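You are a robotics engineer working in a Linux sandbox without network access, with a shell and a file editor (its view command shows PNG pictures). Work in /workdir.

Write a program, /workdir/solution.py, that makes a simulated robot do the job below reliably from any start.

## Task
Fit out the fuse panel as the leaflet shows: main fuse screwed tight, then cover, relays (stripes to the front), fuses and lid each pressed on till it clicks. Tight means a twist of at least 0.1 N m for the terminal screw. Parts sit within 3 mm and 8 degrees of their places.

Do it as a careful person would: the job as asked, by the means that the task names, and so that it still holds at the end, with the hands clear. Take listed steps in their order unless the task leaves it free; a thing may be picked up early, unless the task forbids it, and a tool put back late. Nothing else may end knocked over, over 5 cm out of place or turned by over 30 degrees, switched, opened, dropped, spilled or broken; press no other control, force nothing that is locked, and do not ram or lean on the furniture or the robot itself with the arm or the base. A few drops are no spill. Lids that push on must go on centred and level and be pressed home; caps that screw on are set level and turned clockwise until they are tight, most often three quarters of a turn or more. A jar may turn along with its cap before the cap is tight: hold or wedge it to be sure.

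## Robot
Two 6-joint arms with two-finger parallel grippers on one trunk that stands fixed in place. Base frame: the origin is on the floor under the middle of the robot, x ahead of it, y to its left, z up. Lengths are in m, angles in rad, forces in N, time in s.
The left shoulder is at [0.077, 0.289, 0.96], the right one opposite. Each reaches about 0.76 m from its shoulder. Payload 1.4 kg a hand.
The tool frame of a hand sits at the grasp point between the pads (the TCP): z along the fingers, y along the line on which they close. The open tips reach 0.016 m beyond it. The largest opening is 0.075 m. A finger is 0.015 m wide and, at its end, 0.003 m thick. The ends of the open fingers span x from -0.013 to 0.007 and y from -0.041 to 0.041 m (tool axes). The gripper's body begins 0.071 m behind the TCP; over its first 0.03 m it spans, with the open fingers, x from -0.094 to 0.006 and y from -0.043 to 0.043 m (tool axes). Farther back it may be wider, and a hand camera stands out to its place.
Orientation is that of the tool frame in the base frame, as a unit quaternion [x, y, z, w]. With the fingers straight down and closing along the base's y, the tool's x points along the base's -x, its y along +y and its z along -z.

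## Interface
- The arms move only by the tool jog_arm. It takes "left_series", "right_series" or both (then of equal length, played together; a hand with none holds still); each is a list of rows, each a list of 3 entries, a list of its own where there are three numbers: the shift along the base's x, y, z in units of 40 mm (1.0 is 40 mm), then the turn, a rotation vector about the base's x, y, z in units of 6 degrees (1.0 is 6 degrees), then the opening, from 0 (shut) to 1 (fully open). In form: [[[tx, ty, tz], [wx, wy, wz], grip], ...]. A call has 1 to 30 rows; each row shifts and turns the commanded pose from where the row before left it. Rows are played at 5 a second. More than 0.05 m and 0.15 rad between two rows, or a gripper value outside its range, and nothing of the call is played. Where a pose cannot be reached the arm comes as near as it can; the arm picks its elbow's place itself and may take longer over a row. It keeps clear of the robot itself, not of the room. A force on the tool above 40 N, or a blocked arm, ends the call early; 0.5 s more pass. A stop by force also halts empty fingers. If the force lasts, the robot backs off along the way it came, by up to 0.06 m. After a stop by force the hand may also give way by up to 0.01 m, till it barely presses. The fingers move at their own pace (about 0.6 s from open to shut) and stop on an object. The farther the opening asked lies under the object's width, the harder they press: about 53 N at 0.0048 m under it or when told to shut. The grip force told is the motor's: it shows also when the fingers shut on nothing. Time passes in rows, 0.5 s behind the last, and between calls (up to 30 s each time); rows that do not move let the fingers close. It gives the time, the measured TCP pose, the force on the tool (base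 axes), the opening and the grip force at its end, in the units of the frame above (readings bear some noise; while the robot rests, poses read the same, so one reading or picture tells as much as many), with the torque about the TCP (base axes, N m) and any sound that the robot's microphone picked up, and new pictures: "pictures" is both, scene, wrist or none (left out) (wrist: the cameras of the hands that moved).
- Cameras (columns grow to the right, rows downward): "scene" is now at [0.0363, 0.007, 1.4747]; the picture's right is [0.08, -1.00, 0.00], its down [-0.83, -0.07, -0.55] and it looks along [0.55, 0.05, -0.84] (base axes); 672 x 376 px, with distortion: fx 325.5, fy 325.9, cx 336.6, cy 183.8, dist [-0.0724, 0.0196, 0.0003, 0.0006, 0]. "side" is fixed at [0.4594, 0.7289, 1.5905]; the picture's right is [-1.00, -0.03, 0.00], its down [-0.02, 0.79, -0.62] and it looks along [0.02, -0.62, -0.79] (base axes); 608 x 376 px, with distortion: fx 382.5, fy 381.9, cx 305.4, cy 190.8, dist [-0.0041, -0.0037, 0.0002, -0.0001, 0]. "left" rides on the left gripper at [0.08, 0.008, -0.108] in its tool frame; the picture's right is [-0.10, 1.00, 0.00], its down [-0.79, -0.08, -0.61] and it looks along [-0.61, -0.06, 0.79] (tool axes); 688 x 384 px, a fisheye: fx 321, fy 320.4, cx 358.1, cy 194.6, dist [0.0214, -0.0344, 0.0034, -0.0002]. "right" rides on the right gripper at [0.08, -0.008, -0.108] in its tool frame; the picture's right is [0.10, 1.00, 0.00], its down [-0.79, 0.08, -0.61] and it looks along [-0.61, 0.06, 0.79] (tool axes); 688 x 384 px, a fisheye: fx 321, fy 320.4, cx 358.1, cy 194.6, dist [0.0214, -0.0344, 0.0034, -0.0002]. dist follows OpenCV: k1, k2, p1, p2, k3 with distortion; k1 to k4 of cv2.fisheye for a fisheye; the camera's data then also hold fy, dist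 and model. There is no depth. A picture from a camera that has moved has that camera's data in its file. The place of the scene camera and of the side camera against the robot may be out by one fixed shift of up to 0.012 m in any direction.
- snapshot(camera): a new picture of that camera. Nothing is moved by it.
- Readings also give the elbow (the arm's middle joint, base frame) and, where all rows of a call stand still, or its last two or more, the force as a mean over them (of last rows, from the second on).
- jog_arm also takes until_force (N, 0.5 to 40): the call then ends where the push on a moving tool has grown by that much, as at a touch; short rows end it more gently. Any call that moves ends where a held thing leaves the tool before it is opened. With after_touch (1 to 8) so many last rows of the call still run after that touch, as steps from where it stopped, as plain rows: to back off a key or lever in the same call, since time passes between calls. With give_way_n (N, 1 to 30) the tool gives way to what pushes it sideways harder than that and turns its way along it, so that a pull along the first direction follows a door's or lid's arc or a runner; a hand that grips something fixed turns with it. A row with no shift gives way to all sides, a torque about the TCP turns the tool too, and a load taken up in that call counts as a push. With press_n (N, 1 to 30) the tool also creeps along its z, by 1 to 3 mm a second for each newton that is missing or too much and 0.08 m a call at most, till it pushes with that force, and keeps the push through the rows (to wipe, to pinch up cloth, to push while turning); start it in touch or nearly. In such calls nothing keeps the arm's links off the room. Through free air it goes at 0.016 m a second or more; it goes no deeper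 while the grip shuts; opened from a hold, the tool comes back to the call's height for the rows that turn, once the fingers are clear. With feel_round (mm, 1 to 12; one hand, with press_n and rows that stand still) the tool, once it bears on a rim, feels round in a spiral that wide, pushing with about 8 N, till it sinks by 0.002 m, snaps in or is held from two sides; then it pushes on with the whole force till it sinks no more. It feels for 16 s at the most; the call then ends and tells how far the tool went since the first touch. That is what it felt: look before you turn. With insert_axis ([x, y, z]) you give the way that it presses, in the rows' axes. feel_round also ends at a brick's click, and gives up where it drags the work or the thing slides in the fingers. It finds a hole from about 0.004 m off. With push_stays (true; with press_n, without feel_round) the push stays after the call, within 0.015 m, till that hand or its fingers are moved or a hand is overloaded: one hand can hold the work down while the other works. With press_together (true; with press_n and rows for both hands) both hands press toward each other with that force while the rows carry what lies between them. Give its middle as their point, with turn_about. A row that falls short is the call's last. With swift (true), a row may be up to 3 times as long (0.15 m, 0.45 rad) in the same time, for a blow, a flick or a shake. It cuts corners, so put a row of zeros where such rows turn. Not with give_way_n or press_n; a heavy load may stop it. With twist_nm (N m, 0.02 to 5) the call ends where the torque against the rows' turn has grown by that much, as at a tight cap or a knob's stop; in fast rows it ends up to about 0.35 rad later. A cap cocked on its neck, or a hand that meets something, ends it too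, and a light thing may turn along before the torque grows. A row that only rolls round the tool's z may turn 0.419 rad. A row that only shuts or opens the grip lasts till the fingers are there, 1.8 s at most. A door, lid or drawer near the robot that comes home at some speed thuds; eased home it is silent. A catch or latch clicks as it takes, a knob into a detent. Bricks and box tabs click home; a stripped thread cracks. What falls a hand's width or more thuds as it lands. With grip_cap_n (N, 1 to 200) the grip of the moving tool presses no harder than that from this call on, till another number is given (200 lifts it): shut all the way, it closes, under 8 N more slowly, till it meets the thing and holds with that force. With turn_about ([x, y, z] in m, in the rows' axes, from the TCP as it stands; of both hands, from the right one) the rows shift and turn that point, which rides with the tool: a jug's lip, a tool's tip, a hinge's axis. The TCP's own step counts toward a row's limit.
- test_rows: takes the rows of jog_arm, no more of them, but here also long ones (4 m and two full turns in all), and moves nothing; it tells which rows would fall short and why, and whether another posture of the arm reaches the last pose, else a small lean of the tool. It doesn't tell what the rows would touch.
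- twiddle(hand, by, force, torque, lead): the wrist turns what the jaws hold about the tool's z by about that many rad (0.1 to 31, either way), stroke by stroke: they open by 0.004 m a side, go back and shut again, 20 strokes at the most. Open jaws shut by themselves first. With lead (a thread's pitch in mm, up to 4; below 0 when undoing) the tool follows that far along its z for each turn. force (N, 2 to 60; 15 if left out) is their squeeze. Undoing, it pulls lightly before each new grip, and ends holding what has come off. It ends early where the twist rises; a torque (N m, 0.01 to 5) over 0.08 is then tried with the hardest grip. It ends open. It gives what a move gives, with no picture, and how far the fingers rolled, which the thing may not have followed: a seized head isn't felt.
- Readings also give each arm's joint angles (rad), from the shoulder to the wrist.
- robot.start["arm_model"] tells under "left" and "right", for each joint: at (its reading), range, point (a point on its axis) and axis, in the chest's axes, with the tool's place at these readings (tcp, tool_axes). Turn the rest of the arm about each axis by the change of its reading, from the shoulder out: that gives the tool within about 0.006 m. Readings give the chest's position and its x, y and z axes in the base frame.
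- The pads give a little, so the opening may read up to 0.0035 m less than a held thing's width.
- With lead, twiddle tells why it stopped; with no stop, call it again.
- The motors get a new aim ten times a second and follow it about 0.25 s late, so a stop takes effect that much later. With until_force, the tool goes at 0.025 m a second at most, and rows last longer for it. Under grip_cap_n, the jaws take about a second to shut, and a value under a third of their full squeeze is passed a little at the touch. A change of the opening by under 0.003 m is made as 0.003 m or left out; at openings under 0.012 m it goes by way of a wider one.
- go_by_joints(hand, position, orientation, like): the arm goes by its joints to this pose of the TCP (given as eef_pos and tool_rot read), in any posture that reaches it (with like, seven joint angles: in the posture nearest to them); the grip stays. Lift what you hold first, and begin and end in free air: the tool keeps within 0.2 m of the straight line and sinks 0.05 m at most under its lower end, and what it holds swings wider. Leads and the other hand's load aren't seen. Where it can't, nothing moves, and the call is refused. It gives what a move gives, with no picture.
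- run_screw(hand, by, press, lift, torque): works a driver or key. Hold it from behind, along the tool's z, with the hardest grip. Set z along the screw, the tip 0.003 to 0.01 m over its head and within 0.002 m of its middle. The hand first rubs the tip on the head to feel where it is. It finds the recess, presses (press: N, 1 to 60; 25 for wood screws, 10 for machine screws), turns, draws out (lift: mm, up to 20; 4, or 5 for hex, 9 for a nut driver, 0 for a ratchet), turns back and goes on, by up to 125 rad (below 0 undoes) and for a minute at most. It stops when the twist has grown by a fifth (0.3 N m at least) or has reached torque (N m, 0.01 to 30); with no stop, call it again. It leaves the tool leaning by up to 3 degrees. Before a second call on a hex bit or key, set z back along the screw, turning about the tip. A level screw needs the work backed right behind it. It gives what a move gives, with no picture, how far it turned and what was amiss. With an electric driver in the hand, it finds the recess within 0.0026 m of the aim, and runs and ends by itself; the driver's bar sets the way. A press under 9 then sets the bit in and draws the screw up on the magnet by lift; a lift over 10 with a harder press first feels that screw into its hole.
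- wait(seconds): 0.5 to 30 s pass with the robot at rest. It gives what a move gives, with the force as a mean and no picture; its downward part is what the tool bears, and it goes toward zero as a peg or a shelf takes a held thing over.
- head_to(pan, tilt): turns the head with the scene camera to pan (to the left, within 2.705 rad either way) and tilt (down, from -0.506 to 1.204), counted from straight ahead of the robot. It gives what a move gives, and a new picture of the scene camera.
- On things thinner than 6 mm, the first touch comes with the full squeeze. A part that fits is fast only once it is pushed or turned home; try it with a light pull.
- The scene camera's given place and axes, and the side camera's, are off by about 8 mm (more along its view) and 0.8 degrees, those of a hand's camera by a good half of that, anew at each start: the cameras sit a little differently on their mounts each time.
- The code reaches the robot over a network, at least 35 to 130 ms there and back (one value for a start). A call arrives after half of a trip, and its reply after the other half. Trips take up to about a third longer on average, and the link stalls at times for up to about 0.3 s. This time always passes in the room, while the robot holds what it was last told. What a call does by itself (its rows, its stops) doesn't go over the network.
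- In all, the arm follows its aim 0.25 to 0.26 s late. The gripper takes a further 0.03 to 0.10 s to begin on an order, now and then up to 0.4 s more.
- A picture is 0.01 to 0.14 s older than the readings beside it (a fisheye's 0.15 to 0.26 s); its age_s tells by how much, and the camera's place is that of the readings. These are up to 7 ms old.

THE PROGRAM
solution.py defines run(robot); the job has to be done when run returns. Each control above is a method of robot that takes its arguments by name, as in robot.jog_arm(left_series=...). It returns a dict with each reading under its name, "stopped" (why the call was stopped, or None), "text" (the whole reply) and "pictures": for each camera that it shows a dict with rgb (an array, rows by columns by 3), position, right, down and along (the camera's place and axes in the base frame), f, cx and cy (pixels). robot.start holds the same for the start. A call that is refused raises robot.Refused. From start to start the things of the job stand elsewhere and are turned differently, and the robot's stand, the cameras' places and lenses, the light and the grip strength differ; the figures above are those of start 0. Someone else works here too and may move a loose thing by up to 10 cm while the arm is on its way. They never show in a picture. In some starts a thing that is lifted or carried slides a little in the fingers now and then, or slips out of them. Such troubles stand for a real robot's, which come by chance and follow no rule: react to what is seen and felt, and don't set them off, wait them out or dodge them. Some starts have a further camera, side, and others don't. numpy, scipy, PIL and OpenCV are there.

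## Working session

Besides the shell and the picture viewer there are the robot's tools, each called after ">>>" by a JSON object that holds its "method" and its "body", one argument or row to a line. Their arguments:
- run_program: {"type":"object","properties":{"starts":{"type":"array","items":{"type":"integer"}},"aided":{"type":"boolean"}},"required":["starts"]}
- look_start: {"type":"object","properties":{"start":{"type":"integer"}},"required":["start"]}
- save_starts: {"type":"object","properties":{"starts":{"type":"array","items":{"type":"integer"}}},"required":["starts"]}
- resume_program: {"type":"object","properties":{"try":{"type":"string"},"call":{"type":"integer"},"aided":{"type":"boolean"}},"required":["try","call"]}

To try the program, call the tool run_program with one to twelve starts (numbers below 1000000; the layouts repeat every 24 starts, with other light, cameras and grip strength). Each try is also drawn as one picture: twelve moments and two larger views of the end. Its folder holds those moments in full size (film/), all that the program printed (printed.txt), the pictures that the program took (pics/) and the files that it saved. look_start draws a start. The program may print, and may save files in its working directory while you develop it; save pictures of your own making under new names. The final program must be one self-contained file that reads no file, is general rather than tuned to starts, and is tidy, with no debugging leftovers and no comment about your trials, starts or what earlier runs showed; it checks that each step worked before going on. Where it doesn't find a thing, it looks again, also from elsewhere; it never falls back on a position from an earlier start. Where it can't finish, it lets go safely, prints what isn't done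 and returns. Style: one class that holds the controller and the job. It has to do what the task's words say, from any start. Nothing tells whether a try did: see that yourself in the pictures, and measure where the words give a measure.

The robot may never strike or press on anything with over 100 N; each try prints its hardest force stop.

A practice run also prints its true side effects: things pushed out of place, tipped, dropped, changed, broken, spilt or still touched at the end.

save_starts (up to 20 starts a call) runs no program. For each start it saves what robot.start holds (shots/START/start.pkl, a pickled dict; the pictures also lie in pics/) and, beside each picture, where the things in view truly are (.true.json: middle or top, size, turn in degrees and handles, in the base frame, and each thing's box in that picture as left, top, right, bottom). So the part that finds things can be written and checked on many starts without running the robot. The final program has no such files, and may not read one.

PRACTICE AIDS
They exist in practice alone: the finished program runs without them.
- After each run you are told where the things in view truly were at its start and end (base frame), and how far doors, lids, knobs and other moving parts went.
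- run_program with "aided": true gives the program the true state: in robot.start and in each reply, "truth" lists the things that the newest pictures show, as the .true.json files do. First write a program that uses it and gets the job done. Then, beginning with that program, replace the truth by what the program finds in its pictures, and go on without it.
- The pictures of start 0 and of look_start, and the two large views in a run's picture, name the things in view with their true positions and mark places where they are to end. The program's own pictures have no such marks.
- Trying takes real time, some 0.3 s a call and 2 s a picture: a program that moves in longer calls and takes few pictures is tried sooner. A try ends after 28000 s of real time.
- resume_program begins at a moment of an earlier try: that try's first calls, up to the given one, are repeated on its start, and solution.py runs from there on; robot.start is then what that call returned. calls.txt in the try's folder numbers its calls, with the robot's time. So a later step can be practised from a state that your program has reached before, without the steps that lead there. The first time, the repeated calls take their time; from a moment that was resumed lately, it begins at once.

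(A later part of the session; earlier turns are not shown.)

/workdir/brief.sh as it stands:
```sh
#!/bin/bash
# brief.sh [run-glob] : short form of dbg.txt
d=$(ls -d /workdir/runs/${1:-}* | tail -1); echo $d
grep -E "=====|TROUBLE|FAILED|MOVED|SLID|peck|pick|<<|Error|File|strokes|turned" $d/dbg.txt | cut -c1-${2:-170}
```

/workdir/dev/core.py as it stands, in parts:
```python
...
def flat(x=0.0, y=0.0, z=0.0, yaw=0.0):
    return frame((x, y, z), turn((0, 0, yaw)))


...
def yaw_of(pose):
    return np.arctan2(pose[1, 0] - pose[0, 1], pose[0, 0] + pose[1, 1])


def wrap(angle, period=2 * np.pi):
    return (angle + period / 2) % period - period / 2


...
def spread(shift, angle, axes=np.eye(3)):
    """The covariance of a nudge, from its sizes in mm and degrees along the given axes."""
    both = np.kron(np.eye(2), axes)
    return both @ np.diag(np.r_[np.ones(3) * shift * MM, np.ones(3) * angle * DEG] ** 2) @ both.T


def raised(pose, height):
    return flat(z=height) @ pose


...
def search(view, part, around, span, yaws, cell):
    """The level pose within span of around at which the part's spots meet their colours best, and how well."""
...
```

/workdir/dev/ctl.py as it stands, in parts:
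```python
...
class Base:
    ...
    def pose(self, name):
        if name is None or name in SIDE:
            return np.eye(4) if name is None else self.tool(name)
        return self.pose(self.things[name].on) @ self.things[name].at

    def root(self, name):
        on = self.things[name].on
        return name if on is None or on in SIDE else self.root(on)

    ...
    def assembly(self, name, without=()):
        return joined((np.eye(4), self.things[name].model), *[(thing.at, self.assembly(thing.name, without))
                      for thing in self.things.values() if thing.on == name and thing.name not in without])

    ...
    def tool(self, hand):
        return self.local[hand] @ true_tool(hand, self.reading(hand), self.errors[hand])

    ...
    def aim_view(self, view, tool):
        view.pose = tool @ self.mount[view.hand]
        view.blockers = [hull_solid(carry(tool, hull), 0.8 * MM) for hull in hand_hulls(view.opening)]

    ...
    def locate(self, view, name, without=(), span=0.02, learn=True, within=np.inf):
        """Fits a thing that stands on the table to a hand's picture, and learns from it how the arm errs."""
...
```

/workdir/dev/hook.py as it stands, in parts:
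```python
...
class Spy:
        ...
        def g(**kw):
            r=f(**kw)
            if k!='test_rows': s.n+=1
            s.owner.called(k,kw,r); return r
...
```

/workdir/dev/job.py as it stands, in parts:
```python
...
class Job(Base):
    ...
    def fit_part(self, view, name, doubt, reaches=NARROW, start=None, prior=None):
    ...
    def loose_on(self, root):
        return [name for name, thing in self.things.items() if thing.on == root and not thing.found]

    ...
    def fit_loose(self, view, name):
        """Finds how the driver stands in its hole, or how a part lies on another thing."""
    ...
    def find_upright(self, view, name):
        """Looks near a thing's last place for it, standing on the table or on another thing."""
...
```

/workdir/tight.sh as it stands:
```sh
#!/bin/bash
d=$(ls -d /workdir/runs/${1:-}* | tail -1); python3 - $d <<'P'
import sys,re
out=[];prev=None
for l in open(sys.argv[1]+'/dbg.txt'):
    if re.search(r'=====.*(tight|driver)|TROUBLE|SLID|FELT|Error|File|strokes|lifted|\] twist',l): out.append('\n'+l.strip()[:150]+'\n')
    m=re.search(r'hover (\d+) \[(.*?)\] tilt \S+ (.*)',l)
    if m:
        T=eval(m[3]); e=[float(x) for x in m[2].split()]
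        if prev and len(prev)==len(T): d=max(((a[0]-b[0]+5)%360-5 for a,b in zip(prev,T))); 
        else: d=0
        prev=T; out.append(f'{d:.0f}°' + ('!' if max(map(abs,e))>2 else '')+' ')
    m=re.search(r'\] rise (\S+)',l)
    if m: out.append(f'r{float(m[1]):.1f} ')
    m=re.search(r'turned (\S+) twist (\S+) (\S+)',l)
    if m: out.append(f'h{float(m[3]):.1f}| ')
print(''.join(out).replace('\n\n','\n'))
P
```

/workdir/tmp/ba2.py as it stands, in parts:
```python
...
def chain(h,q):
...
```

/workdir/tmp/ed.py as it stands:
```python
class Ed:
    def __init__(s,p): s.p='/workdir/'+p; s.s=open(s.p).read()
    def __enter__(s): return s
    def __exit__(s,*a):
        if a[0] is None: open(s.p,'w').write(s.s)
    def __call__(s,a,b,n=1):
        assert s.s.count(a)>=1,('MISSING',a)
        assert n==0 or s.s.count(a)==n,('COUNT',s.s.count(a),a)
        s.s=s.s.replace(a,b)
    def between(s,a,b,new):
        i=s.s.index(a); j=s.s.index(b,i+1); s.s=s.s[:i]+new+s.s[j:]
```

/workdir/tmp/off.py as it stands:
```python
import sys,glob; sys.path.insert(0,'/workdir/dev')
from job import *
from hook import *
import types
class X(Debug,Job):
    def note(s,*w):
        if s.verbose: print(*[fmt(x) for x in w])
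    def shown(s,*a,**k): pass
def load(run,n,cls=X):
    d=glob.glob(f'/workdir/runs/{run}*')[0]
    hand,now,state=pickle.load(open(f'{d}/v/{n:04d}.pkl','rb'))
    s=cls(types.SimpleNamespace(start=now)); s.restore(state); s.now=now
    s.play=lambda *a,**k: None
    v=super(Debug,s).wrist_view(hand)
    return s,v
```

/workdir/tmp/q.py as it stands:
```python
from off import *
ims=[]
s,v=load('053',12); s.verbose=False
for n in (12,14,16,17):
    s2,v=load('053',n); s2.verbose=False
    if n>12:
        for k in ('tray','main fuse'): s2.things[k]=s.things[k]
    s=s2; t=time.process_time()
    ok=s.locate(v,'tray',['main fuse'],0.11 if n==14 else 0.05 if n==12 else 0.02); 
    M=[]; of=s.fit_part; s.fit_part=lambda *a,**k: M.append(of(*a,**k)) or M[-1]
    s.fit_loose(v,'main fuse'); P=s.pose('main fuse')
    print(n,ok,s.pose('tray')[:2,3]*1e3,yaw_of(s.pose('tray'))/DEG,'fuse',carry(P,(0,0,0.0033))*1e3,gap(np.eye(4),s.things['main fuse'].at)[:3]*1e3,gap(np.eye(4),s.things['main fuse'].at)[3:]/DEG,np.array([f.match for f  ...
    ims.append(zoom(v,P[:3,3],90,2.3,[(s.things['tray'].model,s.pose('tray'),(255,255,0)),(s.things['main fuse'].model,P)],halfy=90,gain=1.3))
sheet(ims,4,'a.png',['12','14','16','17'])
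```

View /workdir/tmp/a.png

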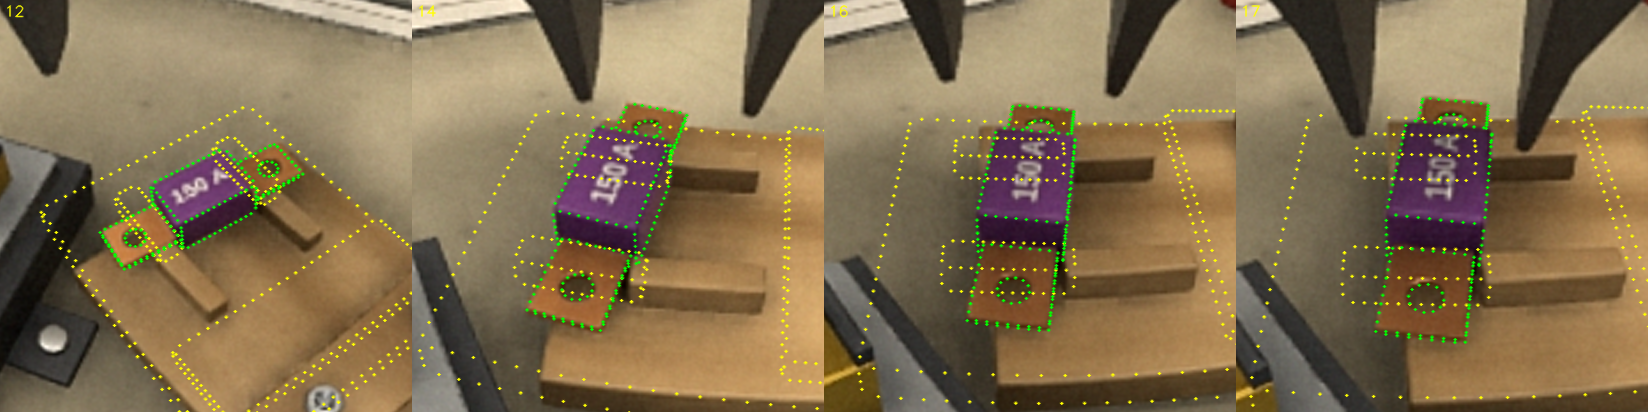

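```bash
cd /workdir/tmp && cat > e1.py <<'E'
from ed import Ed
with Ed('dev/ctl.py') as e:
    e('''            for height in (0, -0.012, 0.012) if name == "panel" else (0,):
                yield search(view, self.assembly(name), raised(thing.at, height), span, yaws, 2 * MM)[0], WIDE
''','''            for sought in [self.assembly(name)] + [part] * (len(without) > 0):
                for height in (0, -0.012, 0.012) if name == "panel" else (0,):
                    yield search(view, sought, raised(thing.at, height), span, yaws, 2 * MM)[0], WIDE
''')
E
python e1.py && python q.py
```

```text
12 True [ 558.84 -194.91] -32.171539956799016 fuse [ 568.94 -179.21  763.14] [ 0.40 18.65 19.85] [-0.14 -3.67 -8.03] [0.23 0.73] True 1.1782334639999998
14 True [ 558.76 -195.86] -31.874507627765784 fuse [ 571.57 -179.74  760.00] [ 2.85 20.31 16.74] [ -1.66  -8.59 -11.69] [0.74] True 0.9098855239999999
16 True [ 558.64 -195.64] -32.1540536761991 fuse [ 571.00 -180.35  759.93] [ 2.81 19.42 16.67] [ -0.97  -8.51 -11.38] [0.79] True 0.11544613000000004
17 True [ 559.53 -197.30] -32.23327624189912 fuse [ 571.87 -181.94  759.91] [ 2.74 19.51 16.65] [ -0.27  -8.66 -11.17] [0.84] True 0.11535613499999986
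```

View /workdir/tmp/a.png

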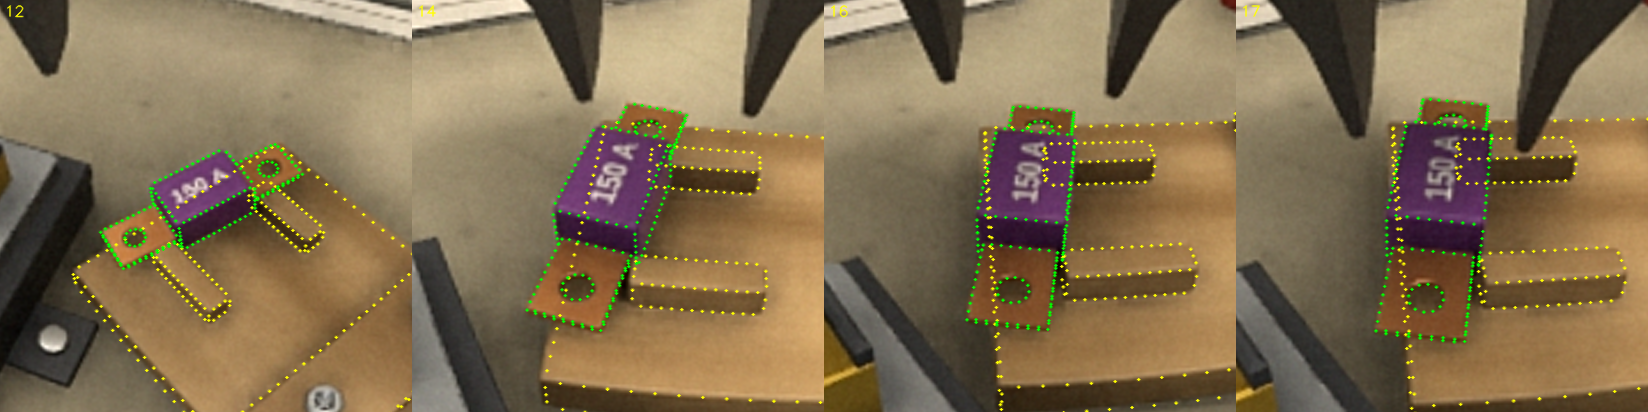

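```bash
cd /workdir/tmp && grep -n "pick main\|pick cover\|pick driver\|pick lid" ../runs/049*/dbg.txt ../runs/051*/dbg.txt | cut -c1-90; cat > q.py <<'E'
from off import *
import re
def first(run,pat):
    txt=open(glob.glob(f'/workdir/runs/{run}*')[0]+'/dbg.txt').read()
    return sorted({int(x) for x in re.findall(r'\[(\d+)\] '+pat,txt)})
for run in ('053','051','049'):
  for name in ('main fuse','cover','lid'):
    for n in first(run,'pick '+name):
        try: s,v=load(run,n)
        except Exception: continue
        s.verbose=False; th=s.things[name]
        if not s.locate(v,s.root(name),s.loose_on(s.root(name)),0.11): print('no locate',run,n)
        if th.on: s.fit_loose(v,name)
        P=s.pose(name); s.local[v.hand]=np.eye(4); s.aim_view(v,s.tool(v.hand))
        th.on=None; th.at=flat(0.03,-0.04,0.08)@P@flat(yaw=0.4); th.lost=True; t=time.process_time()
        M=[]; of=s.fit_part; s.fit_part=lambda *a,**k: M.append(of(*a,**k)) or M[-1]
        ok=s.find_upright(v,name); g=gap(P,s.pose(name))
        print(run,n,name,ok,th.on,th.askew,g[:3]*1e3,wrap(g[3:],np.pi)/DEG,np.array([f.match for f in M]),round(time.process_time()-t,1))
  for n in first(run,'pick driver')[:1]:
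        s,v=load(run,n); s.verbose=False; s.locate(v,'stand',['driver'],0.05)
        M=[]; of=s.fit_part; s.fit_part=lambda *a,**k: M.append(of(*a,**k)) or M[-1]
        s.fit_loose(v,'driver'); print(run,n,'driver',np.array([f.match for f in M]),np.array([yaw_of(f.pose)/DEG for f in M]),s.things['driver'].at[:3,3]*1e3,gap(np.eye(4),s.things['driver'].at)[3:]/DEG)
E
python q.py
```

```text
../runs/049_start25/dbg.txt:36:[11] pick main fuse right tilt 59.00 heading 27.23 margin 0
../runs/049_start25/dbg.txt:98:[32] pick main fuse right tilt 35.00 heading 28.99 margin 0
../runs/049_start25/dbg.txt:406:[132] pick driver right tilt 50.00 heading 19.15 margin 0.
../runs/049_start25/dbg.txt:915:[265] pick cover right tilt 40.00 heading -21.92 margin 0.
../runs/051_start28/dbg.txt:36:[11] pick main fuse right tilt 53.00 heading 39.31 margin 0
../runs/051_start28/dbg.txt:59:[21] pick main fuse right tilt 40.00 heading 30.00 margin 0
../runs/051_start28/dbg.txt:159:[57] pick driver right tilt 45.00 heading 3.44 margin 0.50
../runs/051_start28/dbg.txt:1165:[212] pick cover right tilt 35.00 heading -21.95 margin 0
053 12 main fuse True None False [  9.03   5.55 -16.05] [2.22 2.92 2.02] [0.78] 1.0
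053 14 main fuse True tray True [ 1.95 -0.91 -1.29] [-2.88 -1.30 -1.25] [0.53 0.36 0.54 0.68] 1.1
053 68 main fuse True None False [  8.71   6.14 -16.47] [2.42 3.07 2.48] [0.78] 0.7
053 272 cover True None False [ 1.59 -0.01  0.00] [ 0.00  0.00 -0.56] [0.93] 0.8
053 274 cover True None False [ 0.81 -0.40  0.00] [ 0.00  0.00 -0.55] [0.90] 1.1
053 285 cover True None False [ 0.33 -0.21  0.00] [0.00 0.00 0.08] [0.80] 1.0
053 477 lid True None False [-0.15  0.02  0.00] [ 0.00  0.00 -0.00] [0.72] 2.5
053 109 driver [0.87 0.64 0.61 0.61 0.54 0.87] [-144.31  -76.18  -66.94  -48.04   13.91   35.36] [-0.05 -0.32  5.72] [ -2.12  -0.82 -78.67]
051 11 main fuse True None False [ 18.15   8.91 -15.99] [-0.01 -0.20 -0.08] [0.85] 0.7
051 212 cover True None False [1.42 0.35 0.00] [ 0.00  0.00 -0.50] [0.77] 0.8
051 57 driver [0.42 0.51 0.88 0.91 0.44 0.46] [-97.12 -26.98   2.76   3.23  82.73  83.96] [0.15 0.24 5.28] [ 0.77  1.32 12.34]
049 11 main fuse True None False [ 25.71   6.34 -15.98] [-0.03  0.06 -3.07] [0.84] 0.7
049 32 main fuse True panel True [ 10.97 -12.44 -11.09] [-1.58 -3.37  4.06] [0.78] 0.7
049 265 cover True None False [ 2.20 -0.27  0.00] [0.00 0.00 0.30] [0.78] 0.8
049 132 driver [0.44 0.59 0.91 0.90 0.40 0.51] [-42.22 -22.93  17.00  16.96  61.31 108.76] [ 0.37 -0.07  6.24] [0.75 1.00 6.66]
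```

```bash
cd /workdir/tmp && cat > e1.py <<'E'
from ed import Ed
with Ed('dev/job.py') as e:
    e.between('''        best = None
        for start in itertools.chain(starts''','''    def fit_loose(''','''        def fit_from(start):
            return self.fit_part(view, name, spread(*doubt, start[:3, :3]), prior=start)

        best = max(map(fit_from, starts), key=merit)
        for hop in HOPS:
            if best.match < 0.65:
                best = max(best, fit_from(best.pose @ hop), key=merit)
        return best

''')
E
python e1.py; python q.py | grep -v driver
```

```text
053 12 main fuse True tray True [ 0.02 -0.11 -0.63] [-1.00 -2.28 -1.53] [0.78 0.71 0.75 0.82 0.51] 1.1
053 14 main fuse True tray True [ 1.95 -0.91 -1.29] [-2.88 -1.30 -1.25] [0.53 0.36 0.54 0.68] 1.0
053 68 main fuse True tray True [ 0.16  0.06 -0.97] [-1.33 -3.00 -1.90] [0.78 0.78 0.85 0.86 0.37] 1.0
053 272 cover True None False [ 1.59 -0.01  0.00] [ 0.00  0.00 -0.56] [0.93] 1.0
053 274 cover True None False [ 0.81 -0.40  0.00] [ 0.00  0.00 -0.55] [0.90] 1.0
053 285 cover True None False [ 0.33 -0.21  0.00] [0.00 0.00 0.08] [0.80] 0.9
053 477 lid True None False [-0.15  0.02  0.00] [ 0.00  0.00 -0.00] [0.72] 2.7
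051 11 main fuse True tray True [-1.06 -0.49  0.21] [0.02 0.28 0.09] [0.89 0.83 0.82 0.77 0.57] 0.9
051 212 cover True None False [1.42 0.35 0.00] [ 0.00  0.00 -0.50] [0.77] 0.7
049 11 main fuse True None False [ 15.61   4.66 -15.98] [-0.03  0.06  4.25] [0.84 0.83 0.44 0.42] 0.8
049 32 main fuse True panel True [ 1.27 -3.72 -2.50] [-0.17 -1.59  1.61] [0.78 0.82 0.66] 0.8
049 265 cover True None False [ 2.20 -0.27  0.00] [0.00 0.00 0.30] [0.78] 0.8
```

>>> {"method": "run_program", "body": {
  "starts": [62]
}}

```text
start 62: the program ran to its end; ended at 924 s after 403 calls; force stops 0; side effects: none; picture: runs/054_start62/film.png
truly, at the start (base frame, m): main fuse middle [0.62, -0.152, 0.763], turned -102.0 degrees; green fuse middle [0.475, 0.329, 0.771], turned -68.0 degrees; yellow fuse middle [0.417, 0.344, 0.771], turned -68.0 degrees; red fuse middle [0.458, 0.244, 0.771], turned -68.0 degrees; orange fuse middle [0.489, 0.295, 0.771], turned -68.0 degrees; blue fuse middle [0.431, 0.31, 0.771], turned -68.0 degrees; orange fuse middle [0.462, 0.362, 0.771], turned -68.0 degrees; yellow fuse middle [0.503, 0.262, 0.771], turned -68.0 degrees; green fuse middle [0.445, 0.277, 0.771], turned -68.0 degrees; blue relay middle [0.449, -0.191, 0.773], turned 175.0 degrees; white relay middle [0.402, -0.127, 0.773], turned -95.0 degrees; white relay middle [0.454, -0.131, 0.773], turned -95.0 degrees; brown relay middle [0.397, -0.186, 0.773], turned -5.0 degrees; terminal cover middle [0.744, -0.316, 0.755], turned -5.0 degrees; fuse panel lid middle [0.635, 0.351, 0.772], turned -81.0 degrees; relay holder middle [0.426, -0.159, 0.753], turned -95.0 degrees
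truly, at the end (base frame, m): main fuse middle [0.565, -0.053, 0.787], turned -90.0 degrees; green fuse middle [0.589, 0.172, 0.775], turned -90.0 degrees; yellow fuse middle [0.541, 0.11, 0.775], turned -90.0 degrees; red fuse middle [0.589, 0.11, 0.775], turned -90.0 degrees; orange fuse middle [0.541, 0.141, 0.775], turned -90.0 degrees; blue fuse middle [0.541, 0.172, 0.775], turned -90.0 degrees; orange fuse middle [0.589, 0.079, 0.775], turned -90.0 degrees; yellow fuse middle [0.589, 0.141, 0.775], turned -90.0 degrees; green fuse middle [0.541, 0.079, 0.775], turned -90.0 degrees; blue relay middle [0.589, 0.036, 0.778], turned -90.0 degrees; white relay middle [0.541, 0.036, 0.778], turned -90.0 degrees; white relay middle [0.589, -0.01, 0.778], turned -89.0 degrees; brown relay middle [0.541, -0.01, 0.778], turned -90.0 degrees; terminal cover middle [0.565, -0.053, 0.785], turned -90.0 degrees; fuse panel lid middle [0.565, 0.06, 0.794], turned -90.0 degrees; stubby screwdriver middle [0.475, -0.315, 0.794], turned -83.0 degrees
The fuse panel is fitted out.
```

```bash
cd /workdir && ./brief.sh | grep -v "turned 98" | cut -c1-130; ./tight.sh | grep -v "\] twist" | cut -c1-700
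```

```text
/workdir/runs/054_start62
[0] ===== 0 finding the parts 0.00 cpu 0.42
[6] ===== 1 laying the main fuse 10.40 cpu 2.61
[11] pick main fuse right tilt 30.00 heading -12.79 margin 0.66
[19] peck [0.00 0.00] [0.00 0.00] [0.13 0.09 2.63] 
[20] peck [-0.75  0.00] [-0.09 -0.07] [-1.25 -0.34  0.00] 
[23] ===== 2 starting screw 0 49.50 cpu 8.56
[23] pick screw 0 right tilt 30.00 heading -11.98 margin 0.69
[31] peck [0.00 0.00] [0.00 0.00] [ 0.26  0.07 -1.84] 
[36] ===== 3 starting screw 1 77.00 cpu 11.66
[36] pick screw 1 right tilt 20.00 heading -11.95 margin 0.62
[45] peck [0.00 0.00] [0.00 0.00] [ 0.59  0.18 -0.23] 
[49] ===== 4 tightening screw 0 99.80 cpu 14.13
[50] pick driver right tilt 40.00 heading 16.00 margin 0.77
[55] strokes 108.00 from 74.35
[111]    << jog_arm 294.40 stopped in row 15 (right hand): the torque grew by the amount asked; the commanded pose is now the meas
[111] turned 73.45 twist -0.0154 -3.76
[115] ===== 5 tightening screw 1 299.90 cpu 40.86
[115] strokes 128.00 from 74.52
[168]    << jog_arm 469.10 stopped in row 15 (right hand): the torque grew by the amount asked; the commanded pose is now the meas
[168] turned 71.31 twist 0.0022 -2.13
[176] ===== 6 putting the screwdriver back 479.40 cpu 53.06
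[180] peck [0.00 0.00] [0.00 0.00] [ 0.08  0.82 27.94] 
[183] ===== 7 the cover 494.20 cpu 54.78
[184] pick cover right tilt 58.00 heading 35.89 margin 0.24
[195] pick cover right tilt 25.00 heading -2.98 margin 1.04
[203] peck [0.00 0.00] [0.00 0.00] [-1.32  0.31  9.65] 
[207]    << jog_arm 549.60  heard: snap
[210] ===== 8 a blue relay 552.80 cpu 65.04
[211] pick relay 01 left tilt 57.00 heading -94.79 margin 0.48
[224] peck [0.00 0.00] [0.00 0.00] [0.44 0.59 7.43] 
[227]    << jog_arm 600.10  heard: snap
[230] ===== 9 a white relay 603.40 cpu 74.00
[230] pick relay 00 right tilt 35.00 heading -4.76 margin 0.87
[239] peck [0.00 0.00] [0.00 0.00] [-0.37 -0.23  7.78] 
[243]    << jog_arm 632.30  heard: snap
[246] ===== 10 a white relay 635.60 cpu 77.50
[246] pick relay 10 left tilt 30.00 heading -5.04 margin 0.55
[256] peck [0.00 0.00] [0.00 0.00] [-0.26  0.08  7.16] 
[259]    << jog_arm 666.10  heard: snap
[262] ===== 11 a brown relay 669.40 cpu 80.58
[262] pick relay 11 right tilt 25.00 heading 85.07 margin 0.85
[272] peck [0.00 0.00] [0.00 0.00] [-0.01 -0.04  7.38] 
[276]    << jog_arm 699.50  heard: snap
[279] ===== 12 a green fuse 702.80 cpu 83.31
[281] pick fuse 01 left tilt 25.00 heading 22.36 margin 1.05
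[289] peck [0.00 0.00] [0.00 0.00] [-0.41  0.35  7.66] 
[291]    << jog_arm 729.40  heard: snap
[294] ===== 13 a yellow fuse 732.40 cpu 86.08
[294] pick fuse 03 left tilt 25.00 heading 22.52 margin 0.96
[302] peck [0.00 0.00] [0.00 0.00] [-0.25 -0.15  7.37] 
[304]    << jog_arm 749.70  heard: snap
[307] ===== 14 a red fuse 752.80 cpu 88.18
[307] pick fuse 13 left tilt 30.00 heading 22.21 margin 0.94
[315] peck [0.00 0.00] [0.00 0.00] [-0.70  0.54  6.49] 
[317]    << jog_arm 772.00  heard: snap
[320] ===== 15 a orange fuse 775.00 cpu 90.94
[320] pick fuse 00 left tilt 30.00 heading 22.33 margin 0.90
[328] peck [0.00 0.00] [0.00 0.00] [-0.38 -0.42  8.53] 
[330]    << jog_arm 795.70  heard: snap
[333] ===== 16 a blue fuse 798.70 cpu 93.98
[333] pick fuse 11 left tilt 15.00 heading 22.12 margin 0.87
[341] peck [0.00 0.00] [0.00 0.00] [-0.03 -0.41  9.25] 
[344]    << jog_arm 819.30  heard: snap
[347] ===== 17 a orange fuse 822.50 cpu 96.76
[347] pick fuse 02 left tilt 15.00 heading 22.24 margin 0.75
[355] peck [0.00 0.00] [0.00 0.00] [ 0.03 -0.20  9.73] 
[358]    << jog_arm 841.50  heard: snap
[361] ===== 18 a yellow fuse 844.60 cpu 99.25
[361] pick fuse 10 left tilt 20.00 heading 22.06 margin 0.90
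[369] peck [0.00 0.00] [0.00 0.00] [0.08 0.25 8.60] 
[372]    << jog_arm 865.00  heard: snap
[375] ===== 19 a green fuse 867.90 cpu 101.52
[375] pick fuse 12 left tilt 20.00 heading 22.20 margin 0.95
[383] peck [0.00 0.00] [0.00 0.00] [-0.37 -0.23  9.06] 
[385]    << jog_arm 887.00  heard: snap
[388] ===== 20 the lid 890.10 cpu 104.28
[389] pick lid left tilt 30.00 heading 8.42 margin 0.53
[397] peck [0.00 0.00] [0.00 0.00] [ 0.33 -0.04  1.66] 
[399]    << jog_arm 915.40  heard: snap
r4.0 
[49] ===== 4 tightening screw 0 99.80 cpu 14.13
[55] strokes 108.00 from 74.35
0°! 0° r5.6 h-4.6| 0°! 0° r5.0 h-3.9| 0° r5.0 h-4.3| 0° r4.2 h-4.8| 0° r4.8 h-5.0| 0° r4.8 h-4.8| 0° r4.4 h-4.1| 0° r4.6 h-5.2| 0° r3.8 h-4.4| 0° r4.2 h-4.9| 0° r3.8 h-4.1| 0° r3.8 h-4.7| 0° r3.6 h-5.8| 0° r3.2 h-4.4| 0° r3.0 h-4.7| 0° 0° r3.0 h-3.6| 0° r2.8 h-5.4| 0° r2.4 h-5.3| 0° r2.4 h-5.1| 0° r2.2 h-5.2| 0° r2.0 h-5.1| 0° r2.0 h-4.9| 0° r1.8 h-5.3| 0° r1.8 h-3.8| 
[115] lifted []
[115] ===== 5 tightening screw 1 299.90 cpu 40.86
[115] strokes 128.00 from 74.52
0°! 0° r5.4 h-4.4| 0° r5.0 h-4.7| 0° r4.6 h-4.5| 0° r5.0 h-4.2| 0° r4.8 h-4.5| 0° r4.4 h-4.3| 0° r3.8 h-4.6| 0° r4.0 h-4.8| 0° r3.8 h-4.5| 0° r3.6 h-4.4| 0° r3.4 h-4.5| 0° r3.4 h-4.4| 0° r3.4 h-3.9| 0° r3.0 h-3.5| 0° r2.8 h-4.9| 0° r2.8 h-4.8| 0° r2.4 h-4.3| 0° r2.0 h-4.3| 0° r2.0 h-4.5| 0° r1.8 h-4.3| 0° r1.6 h-4.4| 0° r1.4 h-4.2| 0° r1.4 h-4.5| 0° r1.2 h-2.1| 
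[176] lifted []
[176] ===== 6 putting the screwdriver back 479.40 cpu 53.06
```

```bash
cd /workdir && grep "\] twist\|lifted" runs/054_start62/dbg.txt; cat runs/054_start62/printed.txt; ls runs/054_start62 | head -40; grep "hold driver" -B1 runs/054_start62/dbg.txt; grep hover runs/054_start62/dbg.txt | awk '{for(i=1;i<=NF;i++) if($i=="tilt") printf "%s ",$(i+1)}'
```

```text
[112] twist 0.0770 -0.0057 []
[113] twist 0.14 -0.0058 []
[114] twist 0.31 -0.0057 []
[115] lifted []
[169] twist 0.14 -0.0035 []
[170] twist 0.19 -0.0035 []
[171] twist 0.20 -0.0033 []
[172] twist 0.21 -0.0038 []
[173] twist 0.26 -0.0039 []
[174] twist 0.27 -0.0035 []
[175] twist 0.34 -0.0036 []
[176] lifted []
The fuse panel is fitted out.
calls.txt
ck_end.pkl
ck_s1.pkl
ck_s10.pkl
ck_s11.pkl
ck_s12.pkl
ck_s13.pkl
ck_s14.pkl
ck_s15.pkl
ck_s16.pkl
ck_s17.pkl
ck_s18.pkl
ck_s19.pkl
ck_s2.pkl
ck_s20.pkl
ck_s3.pkl
ck_s4.pkl
ck_s5.pkl
ck_s6.pkl
ck_s7.pkl
ck_s8.pkl
ck_s9.pkl
dbg.txt
film
film.png
pics
printed.txt
replies.pkl
solution.py
v
[54] shut t 122.10 tip [ -72.99 -370.98   37.14] F [-0.36  0.09  1.45] M [0.01 0.03 0.01] open 30.20 56.40
[54] hold driver [-0.38  0.33  0.50] [-0.03  0.12  0.25]
39.70 39.79 40.07 39.93 40.32 40.36 40.43 40.55 40.68 40.77 40.80 40.90 41.07 41.28 41.15 41.13 41.33 41.45 41.38 41.54 41.58 41.77 42.00 42.13 42.20 42.50 42.69 42.78 42.86 42.81 43.21 43.01 43.24 43.73 43.87 43.96 44.03 43.79 44.10 44.15 44.37 44.18 44.36 44.26 44.50 44.39 44.49 44.26 44.60 44.50 44.46 44.45 
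```

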